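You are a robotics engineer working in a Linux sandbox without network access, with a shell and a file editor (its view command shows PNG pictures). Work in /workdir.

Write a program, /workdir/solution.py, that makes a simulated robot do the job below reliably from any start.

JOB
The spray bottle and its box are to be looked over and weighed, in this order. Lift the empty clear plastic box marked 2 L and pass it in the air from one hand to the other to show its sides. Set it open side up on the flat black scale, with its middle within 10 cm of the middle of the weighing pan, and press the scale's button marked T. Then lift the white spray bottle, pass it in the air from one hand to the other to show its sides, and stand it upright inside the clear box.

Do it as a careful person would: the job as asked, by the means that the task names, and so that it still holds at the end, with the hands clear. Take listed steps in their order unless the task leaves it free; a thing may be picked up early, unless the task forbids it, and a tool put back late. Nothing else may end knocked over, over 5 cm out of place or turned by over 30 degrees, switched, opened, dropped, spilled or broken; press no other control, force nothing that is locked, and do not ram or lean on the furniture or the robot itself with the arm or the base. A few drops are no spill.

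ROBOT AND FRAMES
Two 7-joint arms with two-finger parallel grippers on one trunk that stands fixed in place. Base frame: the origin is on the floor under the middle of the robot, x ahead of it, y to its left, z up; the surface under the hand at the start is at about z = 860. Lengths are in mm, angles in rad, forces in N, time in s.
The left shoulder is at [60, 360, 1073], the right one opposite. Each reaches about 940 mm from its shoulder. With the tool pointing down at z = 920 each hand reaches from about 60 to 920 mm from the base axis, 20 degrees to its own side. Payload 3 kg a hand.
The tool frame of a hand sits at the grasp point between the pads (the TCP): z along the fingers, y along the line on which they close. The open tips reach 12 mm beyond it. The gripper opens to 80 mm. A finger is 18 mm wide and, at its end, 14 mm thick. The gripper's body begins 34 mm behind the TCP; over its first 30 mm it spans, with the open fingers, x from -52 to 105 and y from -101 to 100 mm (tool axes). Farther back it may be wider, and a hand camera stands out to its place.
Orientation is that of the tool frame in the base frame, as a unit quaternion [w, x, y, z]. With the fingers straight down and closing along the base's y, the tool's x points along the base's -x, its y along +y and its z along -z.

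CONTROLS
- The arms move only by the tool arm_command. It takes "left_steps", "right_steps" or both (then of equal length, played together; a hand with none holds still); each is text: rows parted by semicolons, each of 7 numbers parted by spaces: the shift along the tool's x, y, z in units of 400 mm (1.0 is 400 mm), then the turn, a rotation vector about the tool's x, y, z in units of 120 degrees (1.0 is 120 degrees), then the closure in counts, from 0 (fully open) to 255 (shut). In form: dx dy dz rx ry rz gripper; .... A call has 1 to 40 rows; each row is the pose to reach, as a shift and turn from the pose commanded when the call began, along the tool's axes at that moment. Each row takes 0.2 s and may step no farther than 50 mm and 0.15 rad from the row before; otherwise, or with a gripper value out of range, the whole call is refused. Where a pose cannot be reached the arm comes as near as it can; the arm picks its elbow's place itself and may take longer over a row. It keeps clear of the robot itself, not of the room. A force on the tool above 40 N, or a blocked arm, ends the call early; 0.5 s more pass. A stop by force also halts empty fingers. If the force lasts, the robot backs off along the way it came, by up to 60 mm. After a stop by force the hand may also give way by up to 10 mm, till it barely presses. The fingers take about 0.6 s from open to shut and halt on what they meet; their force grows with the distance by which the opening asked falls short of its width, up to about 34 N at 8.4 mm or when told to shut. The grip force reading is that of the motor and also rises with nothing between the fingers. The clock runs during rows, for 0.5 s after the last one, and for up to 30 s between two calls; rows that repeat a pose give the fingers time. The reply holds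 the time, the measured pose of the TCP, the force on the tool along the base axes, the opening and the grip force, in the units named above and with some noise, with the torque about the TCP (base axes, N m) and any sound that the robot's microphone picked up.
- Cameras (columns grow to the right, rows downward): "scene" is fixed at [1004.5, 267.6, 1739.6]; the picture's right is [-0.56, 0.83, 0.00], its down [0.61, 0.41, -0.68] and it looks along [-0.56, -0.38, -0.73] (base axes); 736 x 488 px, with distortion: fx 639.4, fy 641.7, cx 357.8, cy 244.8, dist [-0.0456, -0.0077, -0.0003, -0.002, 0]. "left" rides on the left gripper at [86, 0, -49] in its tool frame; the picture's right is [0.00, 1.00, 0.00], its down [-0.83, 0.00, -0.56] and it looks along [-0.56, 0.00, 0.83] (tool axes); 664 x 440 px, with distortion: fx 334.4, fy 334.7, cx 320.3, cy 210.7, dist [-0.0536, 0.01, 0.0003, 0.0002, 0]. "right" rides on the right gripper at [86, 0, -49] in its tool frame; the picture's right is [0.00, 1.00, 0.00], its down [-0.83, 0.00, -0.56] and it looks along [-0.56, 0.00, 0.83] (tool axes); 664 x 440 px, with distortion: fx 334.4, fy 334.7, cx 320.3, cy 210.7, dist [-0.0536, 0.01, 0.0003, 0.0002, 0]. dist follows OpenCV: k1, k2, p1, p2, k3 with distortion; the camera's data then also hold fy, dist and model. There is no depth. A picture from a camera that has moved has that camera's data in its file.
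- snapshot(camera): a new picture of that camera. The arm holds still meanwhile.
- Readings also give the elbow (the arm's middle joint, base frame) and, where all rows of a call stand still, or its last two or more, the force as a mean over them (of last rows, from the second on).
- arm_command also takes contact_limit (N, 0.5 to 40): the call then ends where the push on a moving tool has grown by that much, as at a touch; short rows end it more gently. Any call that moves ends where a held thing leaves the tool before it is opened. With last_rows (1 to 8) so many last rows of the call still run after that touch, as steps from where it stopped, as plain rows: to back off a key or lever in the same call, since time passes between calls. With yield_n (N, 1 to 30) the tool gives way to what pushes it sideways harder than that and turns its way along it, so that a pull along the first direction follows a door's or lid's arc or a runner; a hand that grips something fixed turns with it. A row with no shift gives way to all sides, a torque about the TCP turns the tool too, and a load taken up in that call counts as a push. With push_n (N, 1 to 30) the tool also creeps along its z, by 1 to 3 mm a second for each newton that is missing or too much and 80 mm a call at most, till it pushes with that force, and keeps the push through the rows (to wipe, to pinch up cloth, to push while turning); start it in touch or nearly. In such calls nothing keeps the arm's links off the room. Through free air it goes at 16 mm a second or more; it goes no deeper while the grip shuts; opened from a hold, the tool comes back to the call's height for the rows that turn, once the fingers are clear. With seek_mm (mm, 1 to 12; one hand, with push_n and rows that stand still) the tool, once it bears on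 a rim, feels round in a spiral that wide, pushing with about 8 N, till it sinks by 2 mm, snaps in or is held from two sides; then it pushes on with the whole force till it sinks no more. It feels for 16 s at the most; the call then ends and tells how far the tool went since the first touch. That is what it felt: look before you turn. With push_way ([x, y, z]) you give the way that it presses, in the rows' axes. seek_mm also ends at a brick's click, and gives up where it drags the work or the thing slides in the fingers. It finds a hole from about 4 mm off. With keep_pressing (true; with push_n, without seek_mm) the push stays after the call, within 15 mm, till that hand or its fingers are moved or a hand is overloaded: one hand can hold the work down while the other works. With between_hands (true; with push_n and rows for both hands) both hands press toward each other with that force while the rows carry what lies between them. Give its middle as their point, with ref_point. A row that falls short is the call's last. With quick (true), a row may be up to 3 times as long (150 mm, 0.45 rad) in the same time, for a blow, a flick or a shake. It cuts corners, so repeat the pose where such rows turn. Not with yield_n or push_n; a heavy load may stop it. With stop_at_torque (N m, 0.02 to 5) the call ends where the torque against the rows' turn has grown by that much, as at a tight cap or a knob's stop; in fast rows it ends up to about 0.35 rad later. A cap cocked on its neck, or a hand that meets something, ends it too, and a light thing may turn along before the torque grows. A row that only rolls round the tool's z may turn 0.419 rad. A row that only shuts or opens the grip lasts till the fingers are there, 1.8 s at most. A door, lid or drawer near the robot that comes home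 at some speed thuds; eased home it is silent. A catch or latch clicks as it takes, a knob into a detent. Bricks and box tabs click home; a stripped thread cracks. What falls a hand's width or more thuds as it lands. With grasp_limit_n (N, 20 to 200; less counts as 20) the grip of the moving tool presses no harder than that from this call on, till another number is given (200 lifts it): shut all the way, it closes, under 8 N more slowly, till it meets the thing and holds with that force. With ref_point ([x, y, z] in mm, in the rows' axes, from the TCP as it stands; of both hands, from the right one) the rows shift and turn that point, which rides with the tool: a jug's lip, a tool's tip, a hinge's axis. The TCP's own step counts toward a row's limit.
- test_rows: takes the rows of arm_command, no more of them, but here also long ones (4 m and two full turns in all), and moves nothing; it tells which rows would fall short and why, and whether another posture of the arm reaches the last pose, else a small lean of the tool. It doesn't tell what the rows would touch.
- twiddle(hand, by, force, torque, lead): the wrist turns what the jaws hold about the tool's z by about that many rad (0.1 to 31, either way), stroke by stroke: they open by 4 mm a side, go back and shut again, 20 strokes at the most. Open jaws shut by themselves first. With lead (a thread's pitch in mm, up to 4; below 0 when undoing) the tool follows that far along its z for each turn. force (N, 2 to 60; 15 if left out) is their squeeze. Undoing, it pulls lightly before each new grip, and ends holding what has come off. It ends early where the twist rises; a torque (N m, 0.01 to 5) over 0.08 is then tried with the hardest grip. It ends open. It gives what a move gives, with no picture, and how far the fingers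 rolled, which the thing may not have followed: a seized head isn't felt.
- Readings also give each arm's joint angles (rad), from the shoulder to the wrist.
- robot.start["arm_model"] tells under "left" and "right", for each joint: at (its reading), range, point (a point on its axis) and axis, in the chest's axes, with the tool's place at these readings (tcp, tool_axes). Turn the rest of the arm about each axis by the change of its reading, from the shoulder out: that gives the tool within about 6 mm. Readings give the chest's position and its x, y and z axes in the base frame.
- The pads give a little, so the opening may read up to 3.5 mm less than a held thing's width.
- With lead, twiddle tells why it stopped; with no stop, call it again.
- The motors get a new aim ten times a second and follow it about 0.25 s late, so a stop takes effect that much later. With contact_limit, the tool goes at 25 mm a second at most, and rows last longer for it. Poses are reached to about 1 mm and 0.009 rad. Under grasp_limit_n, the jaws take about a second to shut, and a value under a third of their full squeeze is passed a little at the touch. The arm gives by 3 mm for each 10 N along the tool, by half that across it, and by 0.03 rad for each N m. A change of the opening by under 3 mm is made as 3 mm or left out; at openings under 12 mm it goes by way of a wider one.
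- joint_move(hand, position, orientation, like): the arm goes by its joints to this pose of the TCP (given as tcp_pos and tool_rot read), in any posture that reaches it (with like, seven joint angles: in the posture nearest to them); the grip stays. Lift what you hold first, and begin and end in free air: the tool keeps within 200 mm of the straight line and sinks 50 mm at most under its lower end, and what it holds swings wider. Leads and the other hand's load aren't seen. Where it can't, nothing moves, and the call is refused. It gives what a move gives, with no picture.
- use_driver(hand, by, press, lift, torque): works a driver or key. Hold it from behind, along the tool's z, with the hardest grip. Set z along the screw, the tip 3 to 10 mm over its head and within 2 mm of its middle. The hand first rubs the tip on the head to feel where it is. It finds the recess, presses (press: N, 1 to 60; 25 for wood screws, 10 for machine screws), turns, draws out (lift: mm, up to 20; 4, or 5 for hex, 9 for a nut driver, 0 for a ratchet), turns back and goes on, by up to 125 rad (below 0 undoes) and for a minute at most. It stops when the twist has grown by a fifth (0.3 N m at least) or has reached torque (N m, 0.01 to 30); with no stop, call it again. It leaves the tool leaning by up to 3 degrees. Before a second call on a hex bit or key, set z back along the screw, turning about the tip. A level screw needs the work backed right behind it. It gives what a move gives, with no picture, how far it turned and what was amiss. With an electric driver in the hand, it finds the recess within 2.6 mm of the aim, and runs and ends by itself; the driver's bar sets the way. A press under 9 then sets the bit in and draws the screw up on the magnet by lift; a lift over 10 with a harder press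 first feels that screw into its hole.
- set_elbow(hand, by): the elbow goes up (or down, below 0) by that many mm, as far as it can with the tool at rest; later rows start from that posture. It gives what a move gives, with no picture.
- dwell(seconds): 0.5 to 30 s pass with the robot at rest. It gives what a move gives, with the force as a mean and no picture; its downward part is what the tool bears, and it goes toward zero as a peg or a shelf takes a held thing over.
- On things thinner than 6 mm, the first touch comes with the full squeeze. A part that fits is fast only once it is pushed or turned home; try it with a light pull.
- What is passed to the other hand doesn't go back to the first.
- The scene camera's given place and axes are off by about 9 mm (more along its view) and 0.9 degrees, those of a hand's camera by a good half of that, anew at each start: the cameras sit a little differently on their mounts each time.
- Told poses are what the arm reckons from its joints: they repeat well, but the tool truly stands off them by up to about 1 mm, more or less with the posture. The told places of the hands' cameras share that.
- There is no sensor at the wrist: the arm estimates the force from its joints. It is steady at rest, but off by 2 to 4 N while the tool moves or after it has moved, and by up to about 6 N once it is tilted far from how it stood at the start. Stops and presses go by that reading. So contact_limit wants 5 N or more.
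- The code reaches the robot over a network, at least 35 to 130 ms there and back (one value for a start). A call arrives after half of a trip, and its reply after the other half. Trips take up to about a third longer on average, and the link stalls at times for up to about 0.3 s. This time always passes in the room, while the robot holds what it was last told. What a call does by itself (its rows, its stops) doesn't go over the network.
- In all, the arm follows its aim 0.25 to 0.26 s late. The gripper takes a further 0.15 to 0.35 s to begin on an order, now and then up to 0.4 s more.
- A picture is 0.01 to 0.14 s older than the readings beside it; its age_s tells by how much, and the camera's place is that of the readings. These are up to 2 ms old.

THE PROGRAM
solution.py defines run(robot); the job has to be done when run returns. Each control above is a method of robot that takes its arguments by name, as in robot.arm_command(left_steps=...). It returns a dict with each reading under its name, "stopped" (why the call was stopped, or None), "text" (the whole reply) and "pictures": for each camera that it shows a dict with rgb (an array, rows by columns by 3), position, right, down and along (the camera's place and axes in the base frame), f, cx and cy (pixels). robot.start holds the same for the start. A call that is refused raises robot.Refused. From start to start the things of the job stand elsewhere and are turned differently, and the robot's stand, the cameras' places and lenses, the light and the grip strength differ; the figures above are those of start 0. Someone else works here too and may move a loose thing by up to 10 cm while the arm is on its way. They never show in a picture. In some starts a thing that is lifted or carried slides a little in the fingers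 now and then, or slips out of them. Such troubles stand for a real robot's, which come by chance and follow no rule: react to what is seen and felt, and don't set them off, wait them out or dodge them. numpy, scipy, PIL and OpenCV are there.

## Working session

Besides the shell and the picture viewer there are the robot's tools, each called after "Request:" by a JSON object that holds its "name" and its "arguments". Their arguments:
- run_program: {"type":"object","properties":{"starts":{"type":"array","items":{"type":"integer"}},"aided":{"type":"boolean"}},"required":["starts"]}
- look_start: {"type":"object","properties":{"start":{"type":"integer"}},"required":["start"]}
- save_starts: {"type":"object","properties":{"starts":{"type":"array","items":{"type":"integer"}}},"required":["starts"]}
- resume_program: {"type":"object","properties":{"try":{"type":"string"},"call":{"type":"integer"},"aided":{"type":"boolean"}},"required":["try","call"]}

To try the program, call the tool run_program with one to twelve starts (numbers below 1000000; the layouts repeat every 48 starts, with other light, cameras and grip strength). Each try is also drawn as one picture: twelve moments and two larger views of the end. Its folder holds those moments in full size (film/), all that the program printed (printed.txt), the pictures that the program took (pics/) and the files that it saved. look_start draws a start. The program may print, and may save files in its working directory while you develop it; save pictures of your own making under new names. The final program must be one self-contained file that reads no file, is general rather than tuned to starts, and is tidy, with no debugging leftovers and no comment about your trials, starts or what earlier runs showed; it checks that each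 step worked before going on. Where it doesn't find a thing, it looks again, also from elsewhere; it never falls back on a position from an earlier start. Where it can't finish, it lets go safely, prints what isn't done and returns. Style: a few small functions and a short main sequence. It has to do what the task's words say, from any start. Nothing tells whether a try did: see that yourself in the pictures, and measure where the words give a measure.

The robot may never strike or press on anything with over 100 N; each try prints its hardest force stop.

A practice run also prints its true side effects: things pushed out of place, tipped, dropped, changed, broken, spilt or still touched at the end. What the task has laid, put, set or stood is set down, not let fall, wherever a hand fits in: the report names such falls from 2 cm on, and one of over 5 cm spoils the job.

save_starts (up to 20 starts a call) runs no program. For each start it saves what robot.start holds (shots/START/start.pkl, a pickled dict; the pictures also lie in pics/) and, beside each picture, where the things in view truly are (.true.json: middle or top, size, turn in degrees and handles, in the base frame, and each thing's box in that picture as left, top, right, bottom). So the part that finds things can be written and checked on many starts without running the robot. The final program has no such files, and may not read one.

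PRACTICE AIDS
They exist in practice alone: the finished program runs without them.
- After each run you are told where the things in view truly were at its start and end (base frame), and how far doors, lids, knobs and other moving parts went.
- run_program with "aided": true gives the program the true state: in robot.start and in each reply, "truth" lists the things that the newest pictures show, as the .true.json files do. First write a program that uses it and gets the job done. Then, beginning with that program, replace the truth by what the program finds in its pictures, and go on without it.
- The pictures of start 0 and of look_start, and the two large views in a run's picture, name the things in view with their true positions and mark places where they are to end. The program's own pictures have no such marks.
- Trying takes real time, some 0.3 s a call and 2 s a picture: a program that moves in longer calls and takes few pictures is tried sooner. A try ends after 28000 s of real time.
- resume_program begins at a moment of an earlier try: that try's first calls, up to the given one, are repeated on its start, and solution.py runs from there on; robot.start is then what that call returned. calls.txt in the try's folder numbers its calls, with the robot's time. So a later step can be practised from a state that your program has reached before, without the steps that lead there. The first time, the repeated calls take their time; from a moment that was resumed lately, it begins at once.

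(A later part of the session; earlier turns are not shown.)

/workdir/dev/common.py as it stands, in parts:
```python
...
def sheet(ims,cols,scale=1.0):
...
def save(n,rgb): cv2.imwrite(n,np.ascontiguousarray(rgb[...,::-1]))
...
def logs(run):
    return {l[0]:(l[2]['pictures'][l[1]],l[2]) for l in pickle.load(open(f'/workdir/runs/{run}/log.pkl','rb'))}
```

View /workdir/out/a.png

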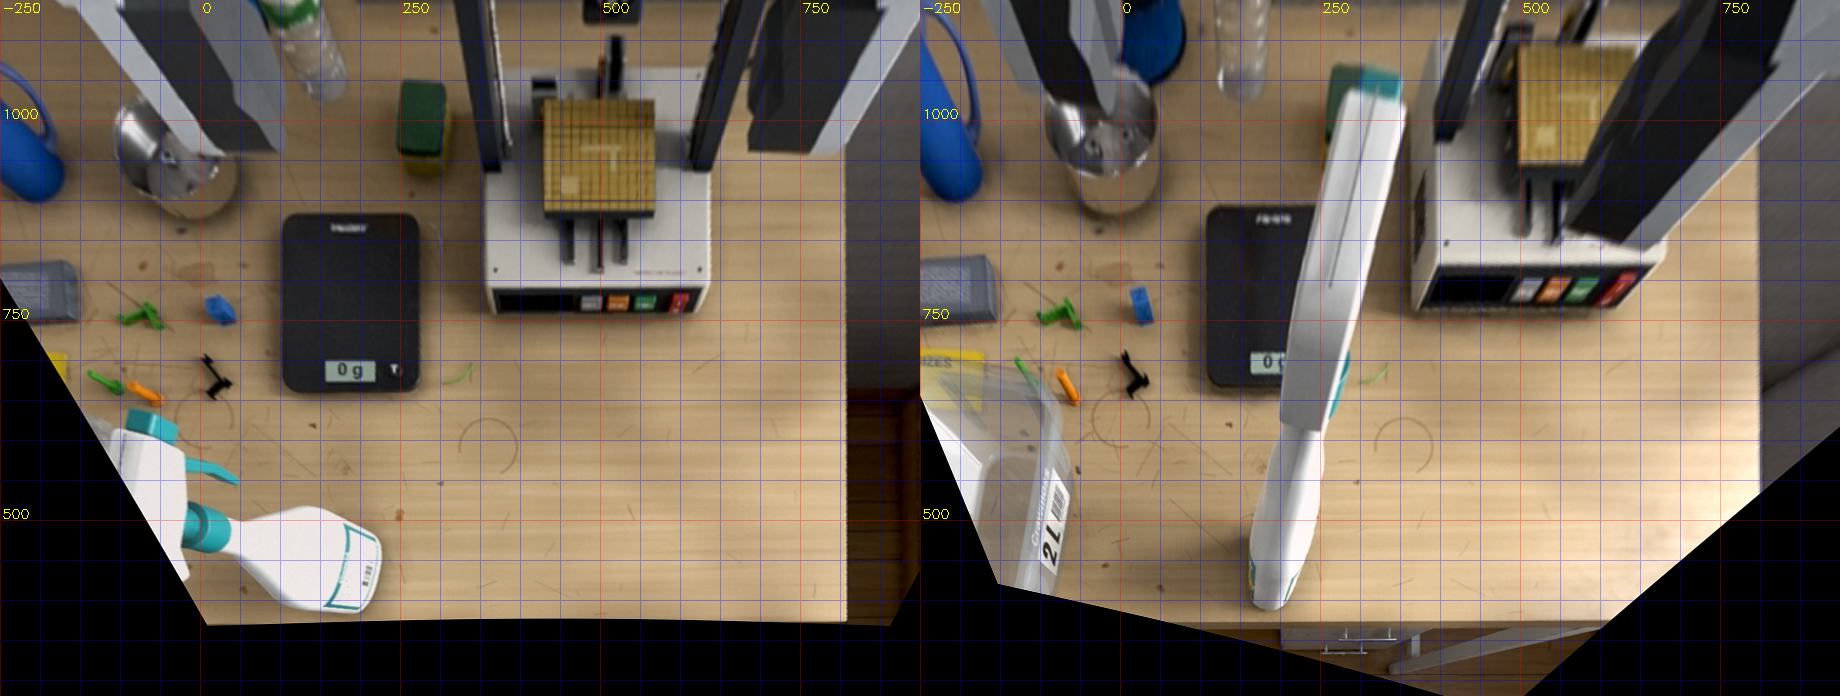

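```bash
cd /workdir
cat > dev/lib1.py <<'E'
import numpy as np, pickle
from scipy.spatial.transform import Rotation as Rot
TABLE=860.
UP=np.array([0,0,1.])
DOWN=np.diag([-1.,1,-1])
SHOULDER={'left':np.array([60,360,1073.]),'right':np.array([60,-360,1073.])}
def rot(v): return Rot.from_rotvec(v).as_matrix()
def rotvec(R): return Rot.from_matrix(R).as_rotvec()
def Rz(a): return rot([0,0,np.radians(a)])
def Ry(a): return rot([0,np.radians(a),0])
def Rx(a): return rot([np.radians(a),0,0])
def way(a): return Rz(a)[:,0]
def heading(v): return np.degrees(np.arctan2(v[1],v[0]))
def wrap(a): return (a+180)%360-180
def tool(az,lean=0,roll=0): return Rz(az)@Ry(-lean)@Rx(roll)@DOWN
def wrist_angle(hand,p,R):
    mid=heading(p-SHOULDER[hand])+(45 if hand=='right' else -45)
    return mid+wrap(heading(R[:,1])-90-mid)
def between(hand,a,b,f):
    u,v=wrist_angle(hand,*a),wrist_angle(hand,*b)
    A,B=Rz(-u)@a[1],Rz(-v)@b[1]
    return a[0]+(b[0]-a[0])*f,Rz(u+(v-u)*f)@A@rot(rotvec(A.T@B)*f)
class Bot:
    def __init__(s,robot):
        s.r=robot; s.s=dict(robot.start); s.grip={'left':0,'right':0}; s.log=[]
        s.aim={h:s.pose(h) for h in s.grip}
    def pose(s,h):
        w,x,y,z=s.s[h+'_tool_rot']; return np.array(s.s[h+'_tcp_pos'],float),Rot.from_quat([x,y,z,w]).as_matrix()
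    def send(s,paths,**opt):
        rows={}
        for h,path in paths.items():
            p0,R0=s.aim[h]
            rows[h+'_steps']=';'.join(' '.join('%.5f'%v for v in np.r_[R0.T@(p-p0)/400,rotvec(R0.T@R)/np.radians(120)])+' %d'%s.grip[h] for p,R in path)
        s.s.update(s.r.arm_command(**rows,**opt))
        for h,path in paths.items():
            p,R=s.pose(h); e=np.linalg.norm(p-path[-1][0]); a=np.linalg.norm(rotvec(R.T@path[-1][1]))
            s.aim[h]=path[-1] if not s.s['stopped'] and e<8 and a<0.06 else (p,R)
            print(h[0],s.s['t'],p,'e%.1f %.3f'%(e,a),'F',s.s[h+'_contact_force'],'M',s.s[h+'_wrist_torque'],'op',s.s[h+'_opening'],s.s[h+'_grip_force'],'q',np.round(s.s[h+'_joint angles'],1),s.s['stopped'] or '')
        if s.s['stopped']: print(s.s['text'].split('chest axes')[-1][40:])
        return s.s['stopped']
    def go(s,step=45,turn=0.13,opt={},**goals):
        goals={h:(np.array(g[0],float),g[1]) for h,g in goals.items()}
        size=0
        for h,g in goals.items():
            q=[between(h,s.aim[h],g,f) for f in np.linspace(0,1,9)]
            size=max(size,np.linalg.norm(g[0]-s.aim[h][0])/step,8*max(np.linalg.norm(rotvec(a[1].T@b[1])) for a,b in zip(q,q[1:]))/turn)
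        n=int(np.ceil(size))+2
        v=np.minimum(np.minimum(np.arange(1,n+1),np.arange(n,0,-1)),3.); fr=np.cumsum(v)/v.sum()
        paths={h:[between(h,s.aim[h],g,f) for f in fr] for h,g in goals.items()}
        for k in range(0,n,22):
            if s.send({h:p[k:k+22] for h,p in paths.items()},**opt): break
        return s.s['stopped']
    def shift(s,h,d,**k): return s.go(**{h:(s.aim[h][0]+d,s.aim[h][1])},**k)
    def jaw(s,h,mm,n=3,**opt):
        s.grip[h]=int(round(255*(1-mm/80))); s.send({h:[s.aim[h]]*n},**opt)
    def snap(s,c,tag=''):
        r=s.r.snapshot(camera=c); s.log.append((tag,c,{**s.s,**r})); s.truth={t['name']:t for t in r.get('truth',[])}; return r['pictures'][c]
    def tell(s,c,name,tag=''):
        s.snap(c,tag); print('TRUTH',tag,s.truth.get(name))
    def dump(s): pickle.dump(s.log,open('log.pkl','wb'))
def look(target,az,el,dist):
    R=tool(az,90-el-34.2); al=R@np.array([-0.562,0,0.827])
    return np.array(target,float)-al*dist-R@np.array([86,0,-49.]),R
E
cat dev/lib1.py > solution.py; cat >> solution.py <<'E'
def run(robot):
    b=Bot(robot)
    try: job(b,robot)
    finally: b.dump()
def job(b,robot):
    T={t['name']:t for t in robot.start['truth']}
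    P=np.array(T['bench scale pan']['top']); o=T['spray bottle']; nz=o['yaw']+180
    B=np.array(o['centre'])*[1,1,0]+[0,0,TABLE]-3.5*way(nz)
    b.go(left=(b.aim['left'][0]*[1,1,0]+[0,0,1280],DOWN),right=(b.aim['right'][0]*[1,1,0]+[0,0,1280],DOWN))
    b.go(left=([450,330,1300],DOWN),right=(B+[0,0,340],tool(nz)))
    b.snap('right','hover')
    b.go(right=(B+[0,0,254],tool(nz)),step=20); b.snap('right','athead')
    b.jaw('right',0); b.snap('right','held')
    b.shift('right',[0,0,35],step=10); b.jaw('right',0)
    K=P*[1,1,0]+[-260,-400,TABLE]; g=70
    b.go(right=(K+[0,0,289],tool(g)),step=30); b.tell('right','spray bottle','carried')
    b.go(right=(K+[0,0,250],tool(g)),step=8,opt=dict(contact_limit=6))
    b.jaw('right',80); b.tell('right','spray bottle','parked')
    b.shift('right',[0,0,80])
    R=tool(g,70); G=K+[0,0,100]-20*way(g)
    b.go(right=(K+[0,0,340]-140*way(g),tool(g,30)))
    b.go(right=(G-110*way(g)+[0,0,25],R)); b.tell('right','spray bottle','pre')
    b.go(right=(G,R),step=20); b.snap('right','atbody')
    b.jaw('right',0); b.tell('right','spray bottle','bodyheld')
    b.shift('right',[0,0,35],step=10); b.jaw('right',0); b.tell('right','spray bottle','bodylifted')
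    b.go(right=([470,-100,1120],tool(90,70)),step=30); b.tell('right','spray bottle','bodycarried')
    H=np.array([470,-80,1020.])
    R=tool(-90,70); G=H+[0,17,254]
    b.go(left=(G+[0,110,20],R)); b.tell('left','spray bottle','leftpre')
    b.go(left=(G,R),step=15); b.tell('left','spray bottle','leftat'); b.snap('scene','sceneat')
    b.jaw('left',0); b.jaw('right',80); b.tell('left','spray bottle','lefthas')
    b.shift('right',[0,-110,0],step=25); b.jaw('left',0); b.tell('right','spray bottle','rightsees')
    b.go(right=([420,-450,1250],DOWN))
    b.go(left=([760,-100,1240],tool(-40,70)),step=30); b.tell('left','spray bottle','far')
    for d in (900,915,930,940):
        p=SHOULDER['left']*[1,1,0]+d*way(-35)+[0,0,1240]
        b.go(left=(p,tool(-40,70)),step=30)
    b.tell('left','spray bottle','far2')
E
```

```text
(no output)
```

Request:
{"name": "run_program", "arguments": {"starts": [0], "aided": true}}

```text
start 0: the program ran to its end; ended at 62 s after 46 calls; force stops 0; side effects: spray is still touched; picture: runs/007_start0/film.png
truly, at the start (base frame, mm): finished parts box middle [484.0, 124.0, 901.0], turned -10.0 degrees; bench scale pan top [783.0, -200.0, 878.0], turned -90.0 degrees; bench scale tare button middle [679.0, -255.0, 879.0], slid to -0.0 (shut 0.0, open 2.0); spray bottle middle [437.0, -200.0, 995.0], turned 166.0 degrees; tray top [484.0, 124.0, 864.0], turned -10.0 degrees; spray bottle trigger middle [473.0, -209.0, 1085.0], turned to -0.0 degrees (shut 0.0, open 20.0); thick printed peg middle [655.0, 55.0, 875.0], turned -90.0 degrees; printed peg middle [670.0, 105.0, 875.0], turned -90.0 degrees; index card middle [680.0, 235.0, 861.0], turned -94.0 degrees; printed hook middle [681.0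, -16.0, 864.0], turned -140.0 degrees; filament scrap middle [683.0, -328.0, 861.0], turned -60.0 degrees; printed hook middle [751.0, 71.0, 864.0], turned -65.0 degrees
truly, at the end (base frame, mm): finished parts box middle [484.0, 124.0, 901.0], turned -10.0 degrees; bench scale pan top [783.0, -200.0, 878.0], turned -90.0 degrees; bench scale tare button middle [679.0, -255.0, 879.0], slid to -0.0 (shut 0.0, open 2.0); spray bottle middle [829.0, -181.0, 1116.0], turned -40.0 degrees; tray top [484.0, 124.0, 864.0], turned -10.0 degrees; spray bottle trigger middle [806.0, -161.0, 1209.0], turned to -0.0 degrees (shut 0.0, open 20.0); lid middle [1060.0, -160.0, 1070.0], turned -90.0 degrees; bench scale middle [765.0, -200.0, 869.0], turned -90.0 degrees; printer spool middle [958.0, -500.0, 1138.0], turned to -0.0 degrees (shut 0.0, open 360.0); print head middle [891.0, -502.0, 1080.0], slid to 90.0 (shut 0.0, open 100.0); water bottle middle [1060.0, -160.0, 966.0], turned -90.0 degrees; printed test cube middle [760.0, -35.0, 870.0], turned -75.0 degrees; filament scrap middle [859.0, -302.0, 861.0], turned 20.0 degrees; sponge middle [980.0, -290.0, 874.0]; parts dish middle [930.0, 0.0, 881.0], turned -90.0 degrees; printed hook middle [681.0, -16.0, 864.0], turned -140.0 degrees
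truly, parts that move: bench scale tare button slides from 0 (shut) to 2 (open) mm: -0 at the start, -0 to -0 on the way, -0 at the end; spray bottle trigger turns from 0 (shut) to 20 (open) degrees: -0 at the start, -0 to -0 on the way, -0 at the end; printer power switch turns from -11 (shut) to 11 (open) degrees: -11 at the start, -11 to -11 on the way, -11 at the end; printer print button slides from 0 (shut) to 2 (open) mm: -0 at the start, -0 to -0 on the way, -0 at the end; printer heat button slides from 0 (shut) to 2 (open) mm: -0 at the start, -0 to -0 on the way, -0 at the end; printer file button slides from 0 (shut) to 2 (open) mm: -0 at the start, -0 to -0 on the way, -0 at the end; print head slides from 0 (shut) to 100 (open) mm: 90 at the start, 90 to 90 on the way, 90 at the end; print bed slides from -32 (shut) to 32 (open) mm: 0 at the start, 0 to 0 on the way, 0 at the end
] op 80.0 0.0 q [ 1.4 -0.6 -0.8  2.3  0.8  0.7 -1.5] 
TRUTH leftpre {'name': 'spray bottle', 'centre': [468.0, -78.0, 1154.0], 'size': [111.0, 58.0, 270.0], 'yaw': -90.0, 'tilt': 0, 'foot_top_z': [1019.0, 1289.0]}
l 43.3 [ 469.8  -62.5 1274.5] e0.7 0.005 F [0.1, 2.6, 0.4] M [-0.26, -0.39, 0.15] op 80.0 0.0 q [ 1.6 -0.4 -0.8  2.2  1.1  0.6 -1.6] 
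TRUTH leftat {'name': 'spray bottle', 'centre': [468.0, -80.0, 1155.0], 'size': [111.0, 58.0, 270.0], 'yaw': -90.0, 'tilt': 3, 'foot_top_z': [1017.0, 1292.0]}
l 45.2 [ 469.4  -63.4 1274.5] e0.9 0.006 F [-1.3, 3.4, -0.5] M [-0.19, -0.26, 0.11] op 24.0 34.0 q [ 1.6 -0.4 -0.9  2.2  1.1  0.6 -1.6] 
r 46.8 [ 468.4  -99.7 1120.6] e1.7 0.006 F [-2.4, 1.5, 0.5] M [-0.25, -0.07, 0.07] op 79.8 0.1 q [ 0.3 -0.3 -0.1  2.5  1.4  1.2 -2.1] 
TRUTH lefthas {'name': 'spray bottle', 'centre': [469.0, -80.0, 1153.0], 'size': [111.0, 58.0, 270.0], 'yaw': -90.0, 'tilt': 4, 'foot_top_z': [1015.0, 1291.0]}
r 48.8 [ 468.1 -209.6 1120.5] e2.0 0.006 F [-1.8, 2.5, 0.4] M [-0.11, 0.09, 0.15] op 79.8 0.1 q [ 0.2 -0.3 -0.2  2.5  1.2  1.4 -2.2] 
l 50.0 [ 469.6  -63.6 1272.7] e1.5 0.008 F [0.9, 1.0, -2.9] M [-0.13, -0.37, 0.06] op 24.0 34.5 q [ 1.6 -0.4 -0.9  2.2  1.1  0.6 -1.6] 
TRUTH rightsees {'name': 'spray bottle', 'centre': [469.0, -80.0, 1153.0], 'size': [111.0, 58.0, 270.0], 'yaw': -90.0, 'tilt': 4, 'foot_top_z': [1015.0, 1291.0]}
r 54.2 [ 419.3 -450.6 1250.3] e1.0 0.006 F [0.8, 1.1, -0.5] M [-0.01, 0.22, -0.08] op 79.8 0.1 q [-0.7 -0.6  0.3  2.2  0.2  1.6 -0.4] 
l 57.2 [ 760.  -101.2 1238.4] e2.0 0.003 F [-0.7, 0.7, -3.8] M [-0.11, -0.46, 0.13] op 24.0 33.9 q [ 1.3  0.8 -1.   1.3  1.7  0.4 -1.1] 
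TRUTH far {'name': 'spray bottle', 'centre': [772.0, -111.0, 1118.0], 'size': [111.0, 58.0, 270.0], 'yaw': -40.0, 'tilt': 4, 'foot_top_z': [980.0, 1257.0]}
l 58.9 [ 797.3 -156.8 1237.9] e2.2 0.006 F [0.9, 2.0, -3.9] M [-0.14, -0.49, -0.18] op 24.0 33.8 q [ 1.1  1.  -1.   0.9  1.6  0.5 -0.8] 
l 60.0 [ 809.4 -165.7 1238. ] e2.2 0.003 F [0.5, 0.9, -3.8] M [-0.1, -0.5, -0.02] op 24.0 33.6 q [ 1.   1.1 -1.1  0.7  1.5  0.5 -0.7] 
l 61.3 [ 817.1 -171.2 1236.6] e6.2 0.007 F [0.6, 0.5, -4.8] M [-0.13, -0.44, 0.18] op 24.0 34.9 q [ 0.9  1.2 -1.1  0.4  1.5  0.5 -0.5] 
l 62.3 [ 818.  -170.6 1236.3] e15.2 0.004 F [0.7, 0.6, -4.6] M [-0.06, -0.61, 0.1] op 24.0 34.4 q [ 0.8  1.2 -1.   0.4  1.3  0.5 -0.4] 
TRUTH far2 {'name': 'spray bottle', 'centre': [829.0, -180.0, 1116.0], 'size': [111.0, 58.0, 270.0], 'yaw': -40.0, 'tilt': 4, 'foot_top_z': [978.0, 1255.0]}
```

```bash
cd /workdir; head -34 runs/007_start0/printed.txt | sed "s/'name': 'spray bottle', //; s/'size': \[111.0, 58.0, 270.0\], //" | cut -c1-190; python3 -c "
import sys; sys.path.insert(0,'dev')
from common import *
L=logs('007_start0'); print(list(L))
save('out/a.png',sheet([L[k][0]['rgb'] for k in ('hover','athead','carried','pre','atbody','bodycarried','leftpre','leftat','sceneat','lefthas','rightsees','far')],4,0.7))
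"
```

```text
l 1.4 [ 516.7  142.9 1279.9] e0.1 0.000 F [0.5, -0.4, -0.8] M [0.03, 0.02, 0.1] op 80.0 0.1 q [ 0.3 -0.1  0.1  1.7  0.   1.6  0.4] 
r 1.4 [ 462.  -286.1 1280.3] e0.4 0.002 F [1.2, 1.2, -0.3] M [-0.18, 0.05, 0.02] op 80.0 0.1 q [ 0.1 -0.4  0.1  2.   0.   1.6  0.2] 
l 3.4 [ 449.3  330.1 1299.8] e0.7 0.002 F [0.5, -0.4, 0.0] M [0.18, -0.18, -0.04] op 80.0 0.0 q [ 0.2 -0.5 -0.1  2.  -0.   1.7  0.1] 
r 3.4 [ 433.6 -198.7 1200.3] e0.5 0.003 F [-1.1, 1.8, 0.5] M [-0.14, -0.16, 0.1] op 80.0 0.0 q [ 0.1 -0.5  0.2  2.2  0.1  1.4  0.5] 
r 5.5 [ 434.  -199.5 1113.9] e0.5 0.004 F [0.5, 2.2, -0.5] M [-0.32, 0.01, 0.22] op 80.0 0.1 q [ 0.1 -0.5  0.3  2.4  0.1  1.2  0.5] 
r 7.6 [ 434.  -199.5 1114. ] e0.5 0.004 F [0.6, 3.0, -0.5] M [-0.35, 0.04, 0.2] op 24.0 33.9 q [ 0.1 -0.5  0.3  2.4  0.1  1.2  0.5] 
r 9.4 [ 434.1 -199.7 1148.7] e0.8 0.005 F [0.2, 2.0, -7.3] M [-0.38, 0.2, 0.02] op 24.0 33.9 q [ 0.1 -0.5  0.3  2.3  0.1  1.3  0.5] 
r 10.6 [ 434.2 -199.6 1149. ] e0.7 0.005 F [0.2, 2.1, -8.2] M [-0.38, 0.13, 0.04] op 24.0 34.0 q [ 0.1 -0.5  0.3  2.3  0.1  1.3  0.5] 
r 14.4 [ 523.8 -600.4 1148.6] e1.0 0.006 F [0.4, 1.4, -9.0] M [-0.24, 0.13, 0.07] op 24.0 33.8 q [ 0.1 -0.1 -0.5  2.  -0.1  1.3 -1.6] 
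TRUTH carried {'centre': [524.0, -596.0, 1030.0], 'yaw': -110.0, 'tilt': 0, 'foot_top_z': [895.0, 1165.0]}
r 17.0 [ 523.1 -600.5 1113.9] e3.9 0.004 F [0.2, 0.9, -5.5] M [-0.14, 0.09, 0.09] op 24.0 33.8 q [ 0.1 -0.1 -0.5  2.1 -0.1  1.2 -1.6] stopped in row 7 (right hand): the force on the tool cha
2], [0.0001, -0.0002, 1.0]]
stopped in row 7 (right hand): the force on the tool changed by as much as was asked; the commanded pose now lies on the row's line, as far along as the tool got
r 18.8 [ 522.8 -599.9 1114.2] e0.7 0.000 F [0.1, 0.0, 0.8] M [-0.08, -0.07, -0.01] op 79.5 0.1 q [ 0.1 -0.1 -0.5  2.1 -0.1  1.2 -1.6] 
TRUTH parked {'centre': [523.0, -596.0, 995.0], 'yaw': -110.0, 'tilt': 0, 'foot_top_z': [860.0, 1130.0]}
r 20.2 [ 522.6 -599.9 1194.4] e0.9 0.000 F [-0.9, 3.3, -0.4] M [-0.52, -0.07, -0.04] op 79.5 0.0 q [ 0.1 -0.2 -0.5  1.9 -0.1  1.4 -1.6] 
r 22.2 [ 475.3 -731.1 1199.6] e0.6 0.009 F [-1.2, 2.2, -1.5] M [-0.21, -0.16, 0.23] op 79.5 0.0 q [-0.2  0.2 -0.8  1.6  0.6  1.8 -2.2] 
r 24.3 [ 479.  -721.9  985.4] e0.7 0.009 F [-1.1, 1.1, -0.8] M [-0.01, -0.15, 0.38] op 79.5 0.0 q [-0.6  0.7 -0.6  1.6  1.1  2.  -2.6] 
TRUTH pre {'centre': [523.0, -596.0, 995.0], 'yaw': -110.0, 'tilt': 0, 'foot_top_z': [860.0, 1130.0]}
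r 26.6 [ 517.  -617.4  960.3] e1.7 0.009 F [-1.4, 2.0, 0.1] M [-0.16, -0.09, 0.38] op 79.5 0.1 q [-0.3  0.5 -0.6  1.9  1.1  1.8 -2.6] 
r 28.7 [ 516.6 -617.8  960.4] e1.2 0.007 F [-1.4, 1.9, 2.1] M [0.12, -0.27, 0.23] op 55.0 34.5 q [-0.3  0.5 -0.6  1.9  1.1  1.8 -2.6] 
TRUTH bodyheld {'centre': [524.0, -597.0, 995.0], 'yaw': -110.0, 'tilt': 0, 'foot_top_z': [860.0, 1130.0]}
r 30.6 [ 516.9 -618.4  995.1] e0.8 0.008 F [-1.1, 1.5, -8.7] M [-0.16, 0.05, 0.07] op 55.0 34.2 q [-0.3  0.5 -0.6  1.9  1.1  1.8 -2.5] 
r 31.7 [ 516.9 -618.3  994.9] e0.9 0.008 F [-1.1, 1.5, -8.8] M [-0.17, 0.07, 0.09] op 55.0 33.9 q [-0.3  0.5 -0.6  1.9  1.1  1.8 -2.5] 
TRUTH bodylifted {'centre': [524.0, -597.0, 1029.0], 'yaw': -110.0, 'tilt': 0, 'foot_top_z': [894.0, 1164.0]}
r 36.4 [ 467.6  -99.9 1120.7] e2.5 0.004 F [-2.2, 0.8, -8.2] M [-0.23, -0.17, 0.13] op 54.9 34.5 q [ 0.3 -0.3 -0.1  2.5  1.4  1.2 -2.1] 
TRUTH bodycarried {'centre': [467.0, -77.0, 1155.0], 'yaw': -90.0, 'tilt': 0, 'foot_top_z': [1020.0, 1290.0]}
l 40.6 [ 469.3   46.9 1294. ] e0.7 0.003 F [0.4, 1.2, -2.3] M [-0.33, -0.26, 0.22] op 80.0 0.0 q [ 1.4 -0.6 -0.8  2.3  0.8  0.7 -1.5] 
TRUTH leftpre {'centre': [468.0, -78.0, 1154.0], 'yaw': -90.0, 'tilt': 0, 'foot_top_z': [1019.0, 1289.0]}
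l 43.3 [ 469.8  -62.5 1274.5] e0.7 0.005 F [0.1, 2.6, 0.4] M [-0.26, -0.39, 0.15] op 80.0 0.0 q [ 1.6 -0.4 -0.8  2.2  1.1  0.6 -1.6] 
TRUTH leftat {'centre': [468.0, -80.0, 1155.0], 'yaw': -90.0, 'tilt': 3, 'foot_top_z': [1017.0, 1292.0]}
l 45.2 [ 469.4  -63.4 1274.5] e0.9 0.006 F [-1.3, 3.4, -0.5] M [-0.19, -0.26, 0.11] op 24.0 34.0 q [ 1.6 -0.4 -0.9  2.2  1.1  0.6 -1.6] 
r 46.8 [ 468.4  -99.7 1120.6] e1.7 0.006 F [-2.4, 1.5, 0.5] M [-0.25, -0.07, 0.07] op 79.8 0.1 q [ 0.3 -0.3 -0.1  2.5  1.4  1.2 -2.1] 
TRUTH lefthas {'centre': [469.0, -80.0, 1153.0], 'yaw': -90.0, 'tilt': 4, 'foot_top_z': [1015.0, 1291.0]}
['hover', 'athead', 'held', 'carried', 'parked', 'pre', 'atbody', 'bodyheld', 'bodylifted', 'bodycarried', 'leftpre', 'leftat', 'sceneat', 'lefthas', 'rightsees', 'far', 'far2']
```

View /workdir/out/a.png

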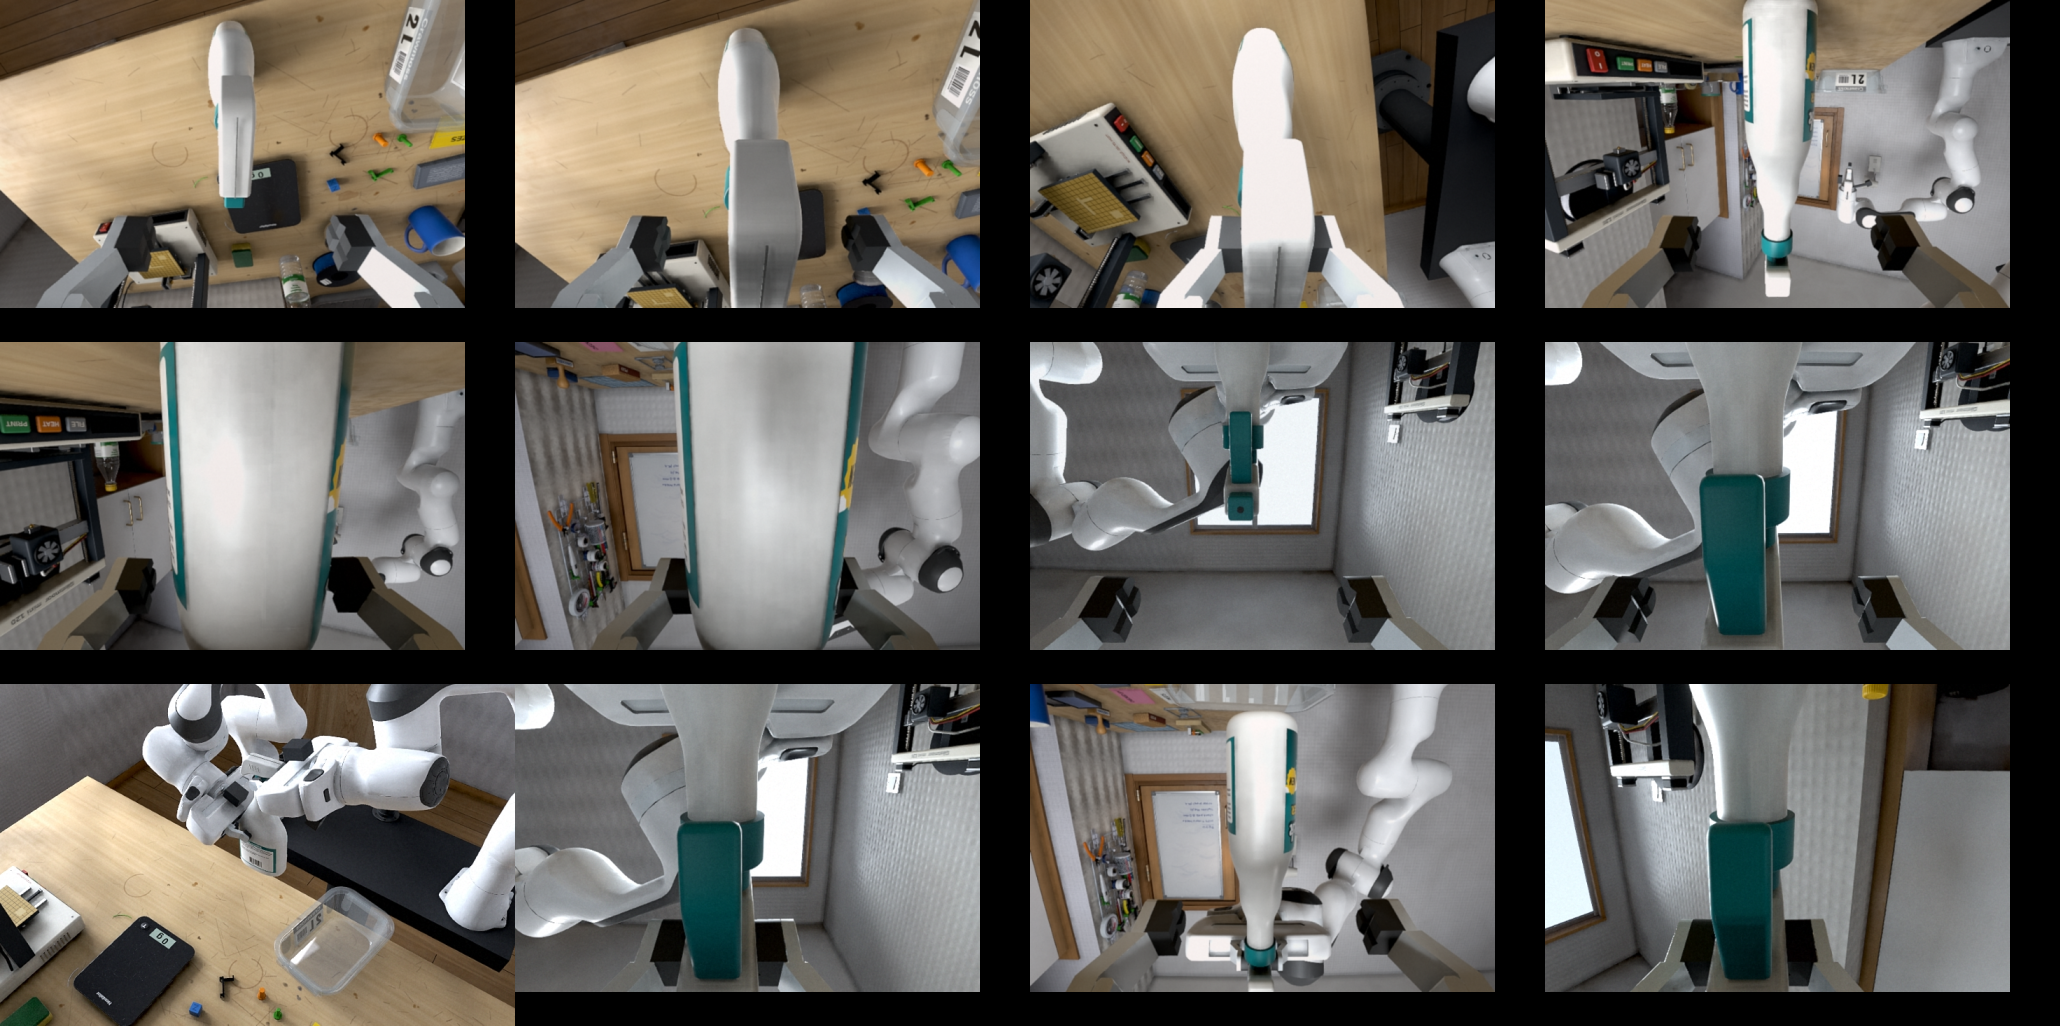

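```bash
cd /workdir
cat dev/lib1.py > solution.py; cat >> solution.py <<'E'
def run(robot):
    b=Bot(robot)
    try: job(b,robot)
    finally: b.dump()
def job(b,robot):
    T={t['name']:t for t in robot.start['truth']}
    P=np.array(T['bench scale pan']['top']); o=T['spray bottle']; nz=o['yaw']+180
    TB=np.array(T['bench scale tare button']['centre'])+[0,0,2]
    B=np.array(o['centre'])*[1,1,0]+[0,0,TABLE]-3.5*way(nz)
    X='finished parts box'; C=np.array(T[X]['centre'])*[1,1,0]+[0,0,TABLE]; yaw=T[X]['yaw']
    b.go(left=(b.aim['left'][0]*[1,1,0]+[0,0,1280],DOWN),right=(b.aim['right'][0]*[1,1,0]+[0,0,1280],DOWN))
    K=P*[1,1,0]+[-260,-400,TABLE]; g=70
    def cost(f):
        u=wrist_angle('right',B,tool(nz+f)); return abs(u-wrist_angle('right',K,tool(g+180+f)))+1000*(abs(u-heading(B-SHOULDER['right'])-45)>150)
    f=min((0,180),key=cost)
    b.go(left=([450,330,1300],DOWN),right=(B+[0,0,340],tool(nz+f)))
    b.go(right=(B+[0,0,254],tool(nz+f)),step=20)
    b.jaw('right',0)
    b.shift('right',[0,0,35],step=10)
    b.go(right=(K+[0,0,289],tool(g+180+f)),step=30)
    b.go(right=(K+[0,0,250],tool(g+180+f)),step=8,opt=dict(contact_limit=6))
    b.jaw('right',80)
    b.shift('right',[0,0,100])
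    # box
    psi=70+wrap(2*(yaw-70))/2
    R=tool(psi-90,0,-12); G=C+110*way(psi)+[0,0,60]
    b.go(left=(G-110*R[:,2],R),right=([450,-400,1300],DOWN)); b.tell('left',X,'boxhover')
    b.go(left=(G,R),step=20); b.tell('left',X,'boxat')
    b.jaw('left',0); b.tell('left',X,'boxheld')
    b.shift('left',[0,0,40],step=10); b.tell('left',X,'boxlifted')
    H=np.array([P[0]-290,30,1000.])
    b.go(left=(H+[0,110,60],tool(0,0,-12)),step=30); b.tell('left',X,'boxcarried')
    R=tool(90,0,-12); G=H+[-70,-35,60]
    b.go(right=(G-130*R[:,2]+[0,-100,0],R)); b.tell('right',X,'rightpre0')
    b.go(right=(G-80*R[:,2],R)); b.tell('right',X,'rightpre')
    b.go(right=(G,R),step=15); b.tell('right',X,'rightat'); b.snap('scene','sceneat')
    b.jaw('right',0); b.tell('right',X,'both'); b.jaw('left',80); b.tell('right',X,'righthas')
    b.shift('left',-90*b.aim['left'][1][:,2],step=25); b.tell('left',X,'leftsees')
    b.go(left=([480,300,1250],DOWN))
    D=P+[5,28,0]; Q=Rz(35)
    b.go(right=(D+Q@[-70,-35,60+40],Q@R),step=30); b.tell('right',X,'over')
    b.go(right=(D+Q@[-70,-35,60-8],Q@R),step=8,opt=dict(contact_limit=6)); b.tell('right',X,'down')
    b.jaw('right',60); b.tell('right',X,'let')
    b.shift('right',-90*b.aim['right'][1][:,2],step=25); b.tell('right',X,'placed')
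    R=tool(35,14); tip=R@[9,0,12]
    b.grip['right']=255
    b.go(right=(TB-tip+[0,0,110]-30*way(35),R)); b.tell('right',X,'Thigh')
    b.go(right=(TB-tip+[0,0,20],R),step=25); b.snap('right','Tlow')
    b.go(right=(TB-tip+[0,0,-8],R),step=4,opt=dict(contact_limit=8)); b.snap('scene','Tpress')
    b.go(right=(TB-tip+[0,0,110]-30*way(35),R)); b.tell('right',X,'Tdone')
    b.grip['right']=0
    b.go(right=([520,-380,1260],DOWN))
    R=tool(g,70); G=K+[0,0,100]-20*way(g)
    b.go(right=(K+[0,0,380]-140*way(g),tool(g,30)))
    b.go(right=(G-120*way(g)+[0,0,25],R)); b.tell('right','spray bottle','pre')
    b.go(right=(G,R),step=20); b.snap('right','atbody')
    b.jaw('right',0)
    b.shift('right',[0,0,35],step=10)
    b.go(right=([470,-100,1120],tool(90,70)),step=30); b.tell('right','spray bottle','bodycarried')
    H=np.array([470,-80,1020.])
    R=tool(-90,70); G=H+[0,17,254]
    b.go(left=look(H+[0,0,170],-135,15,280)); b.snap('left','leftside')
    b.go(left=(G+[0,110,20],R)); b.tell('left','spray bottle','leftpre')
    b.go(left=(G,R),step=15); b.tell('left','spray bottle','leftat'); b.snap('scene','sceneat2')
    b.jaw('left',0); b.jaw('right',80); b.tell('left','spray bottle','lefthas')
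    b.shift('right',[0,-130,0],step=25); b.tell('right','spray bottle','rightsees')
    b.go(right=([420,-450,1250],DOWN))
    E=D+25*way(125)+[0,0,4]; R=tool(-45,70); off=-17*way(-45)+[0,0,254]
    b.go(left=(E+off+[0,0,100],R),step=30); b.tell('left','spray bottle','far')
    b.go(left=(E+off+[0,0,20],R),step=20)
    b.go(left=(E+off+[0,0,-8],R),step=8,opt=dict(contact_limit=6)); b.tell('left','spray bottle','stood')
    b.jaw('left',80)
    b.shift('left',-100*way(-45)+[0,0,30],step=25); b.tell('left','spray bottle','end'); b.snap('scene','sceneend')
E
```

```text
(no output)
```

Request:
{"name": "run_program", "arguments": {"starts": [0], "aided": true}}

```text
start 0: the program ran to its end; ended at 121 s after 81 calls; force stops 0; side effects: none; picture: runs/008_start0/film.png
truly, at the start (base frame, mm): finished parts box middle [484.0, 124.0, 901.0], turned -10.0 degrees; bench scale pan top [783.0, -200.0, 878.0], turned -90.0 degrees; bench scale tare button middle [679.0, -255.0, 879.0], slid to -0.0 (shut 0.0, open 2.0); spray bottle middle [437.0, -200.0, 995.0], turned 166.0 degrees; tray top [484.0, 124.0, 864.0], turned -10.0 degrees; spray bottle trigger middle [473.0, -209.0, 1085.0], turned to -0.0 degrees (shut 0.0, open 20.0); thick printed peg middle [655.0, 55.0, 875.0], turned -90.0 degrees; printed peg middle [670.0, 105.0, 875.0], turned -90.0 degrees; index card middle [680.0, 235.0, 861.0], turned -94.0 degrees; printed hook middle [681.0, -16.0, 864.0], turned -140.0 degrees; filament scrap middle [683.0, -328.0, 861.0], turned -60.0 degrees; printed hook middle [751.0, 71.0, 864.0], turned -65.0 degrees
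truly, at the end (base frame, mm): finished parts box middle [793.0, -178.0, 919.0], turned 125.0 degrees; bench scale tare button middle [679.0, -255.0, 879.0], slid to -0.0 (shut 0.0, open 2.0); spray bottle middle [774.0, -154.0, 1017.0], turned 135.0 degrees; tray top [793.0, -178.0, 882.0], turned 125.0 degrees; spray bottle trigger middle [800.0, -180.0, 1107.0], turned to -0.0 degrees (shut 0.0, open 20.0); printed hook middle [681.0, -16.0, 864.0], turned -140.0 degrees; printed test cube middle [760.0, -35.0, 870.0], turned -75.0 degrees; thick printed peg middle [655.0, 55.0, 875.0], turned -90.0 degrees; bench scale middle [765.0, -200.0, 869.0], turned -90.0 degrees; printed hook middle [751.0, 71.0, 864.0], turned -65.0 degrees; printed peg middle [670.0, 105.0, 875.0], turned -90.0 degrees; parts dish middle [930.0, 0.0, 881.0], turned -90.0 degrees; lid middle [1060.0, -160.0, 1070.0], turned -90.0 degrees; filament scrap middle [683.0, -328.0, 861.0], turned -60.0 degrees; filament scrap middle [859.0, -302.0, 861.0], turned 20.0 degrees; printed base plate middle [785.0, 215.0, 866.0], turned -86.0 degrees
truly, parts that move: bench scale tare button slides from 0 (shut) to 2 (open) mm: -0 at the start, -0 to 1.2 on the way, -0 at the end; spray bottle trigger turns from 0 (shut) to 20 (open) degrees: -0 at the start, -0 to -0 on the way, -0 at the end; printer power switch turns from -11 (shut) to 11 (open) degrees: -11 at the start, -11 to -11 on the way, -11 at the end; printer print button slides from 0 (shut) to 2 (open) mm: -0 at the start, -0 to -0 on the way, -0 at the end; printer heat button slides from 0 (shut) to 2 (open) mm: -0 at the start, -0 to -0 on the way, -0 at the end; printer file button slides from 0 (shut) to 2 (open) mm: -0 at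 the start, -0 to -0 on the way, -0 at the end; print head slides from 0 (shut) to 100 (open) mm: 90 at the start, 90 to 90 on the way, 90 at the end; print bed slides from -32 (shut) to 32 (open) mm: 0 at the start, 0 to 0 on the way, 0 at the end
at {'name': 'spray bottle', 'centre': [469.0, -84.0, 1155.0], 'size': [111.0, 58.0, 270.0], 'yaw': 90.0, 'tilt': 0, 'foot_top_z': [1020.0, 1291.0]}
l 101.0 [ 469.7  -63.4 1273.8] e0.5 0.005 F [0.8, 0.0, -1.3] M [-0.16, -0.21, -0.05] op 24.0 34.1 q [ 0.8 -0.2 -0.2  2.1  1.3  0.9 -1.7] 
r 103.0 [ 469.9 -100.9 1118.5] e1.8 0.004 F [0.2, 1.0, 0.3] M [-0.11, -0.06, 0.37] op 80.0 0.1 q [ 0.4 -0.3 -0.1  2.5  1.4  1.1 -2.1] 
TRUTH lefthas {'name': 'spray bottle', 'centre': [470.0, -83.0, 1154.0], 'size': [111.0, 58.0, 270.0], 'yaw': 90.0, 'tilt': 0, 'foot_top_z': [1019.0, 1289.0]}
r 105.2 [ 469.5 -231.1 1118.7] e1.8 0.005 F [0.6, -0.6, 1.2] M [-0.05, 0.23, 0.53] op 80.0 0.1 q [ 0.3 -0.3 -0.4  2.5  1.1  1.4 -2.2] 
TRUTH rightsees {'name': 'spray bottle', 'centre': [470.0, -83.0, 1154.0], 'size': [111.0, 58.0, 270.0], 'yaw': 90.0, 'tilt': 0, 'foot_top_z': [1019.0, 1289.0]}
r 109.5 [ 419.1 -451.7 1247.9] e2.8 0.006 F [-0.7, 0.9, 0.1] M [-0.19, 0.02, 0.08] op 80.0 0.0 q [-0.6 -0.6  0.3  2.2  0.1  1.6 -0.4] 
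l 112.6 [ 761.7 -140.2 1234.7] e1.5 0.010 F [0.2, 1.0, -3.3] M [-0.08, -0.49, 0.06] op 24.0 33.7 q [ 0.9  0.6 -0.3  1.2  1.2  0.2 -1.1] 
TRUTH far {'name': 'spray bottle', 'centre': [774.0, -154.0, 1116.0], 'size': [111.0, 58.0, 270.0], 'yaw': 135.0, 'tilt': 0, 'foot_top_z': [980.0, 1251.0]}
l 114.5 [ 761.4 -139.9 1154.6] e1.5 0.006 F [-0.3, 1.4, -3.7] M [0.0, -0.56, 0.25] op 24.0 33.7 q [ 0.8  0.7 -0.1  1.2  1.5  0.1 -1.4] 
l 116.6 [ 760.6 -140.1 1135.6] e7.7 0.004 F [1.1, -0.1, -1.6] M [-0.32, -0.67, -0.03] op 24.0 34.2 q [ 0.7  0.7 -0.   1.2  1.6  0.1 -1.6] stopped in row 6 (left hand): the force on the tool changed by as much as was asked; the commanded pose now lies on the row's line, as far along as the tool got
0, 0.0, 1.0]]
stopped in row 6 (left hand): the force on the tool changed by as much as was asked; the commanded pose now lies on the row's line, as far along as the tool got
TRUTH stood {'name': 'spray bottle', 'centre': [774.0, -154.0, 1017.0], 'size': [111.0, 58.0, 270.0], 'yaw': 135.0, 'tilt': 0, 'foot_top_z': [882.0, 1152.0]}
l 118.4 [ 760.7 -139.8 1135.1] e0.6 0.003 F [0.6, 0.6, -1.4] M [-0.14, -0.57, 0.11] op 79.8 0.0 q [ 0.7  0.7 -0.   1.2  1.6  0.1 -1.6] 
l 120.4 [ 690.6  -69.6 1165.5] e0.7 0.003 F [0.6, 0.5, -0.9] M [-0.18, -0.51, 0.07] op 79.8 0.1 q [ 0.7  0.3  0.   1.6  2.   0.1 -2. ] 
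TRUTH end {'name': 'spray bottle', 'centre': [774.0, -154.0, 1017.0], 'size': [111.0, 58.0, 270.0], 'yaw': 135.0, 'tilt': 0, 'foot_top_z': [882.0, 1152.0]}
```

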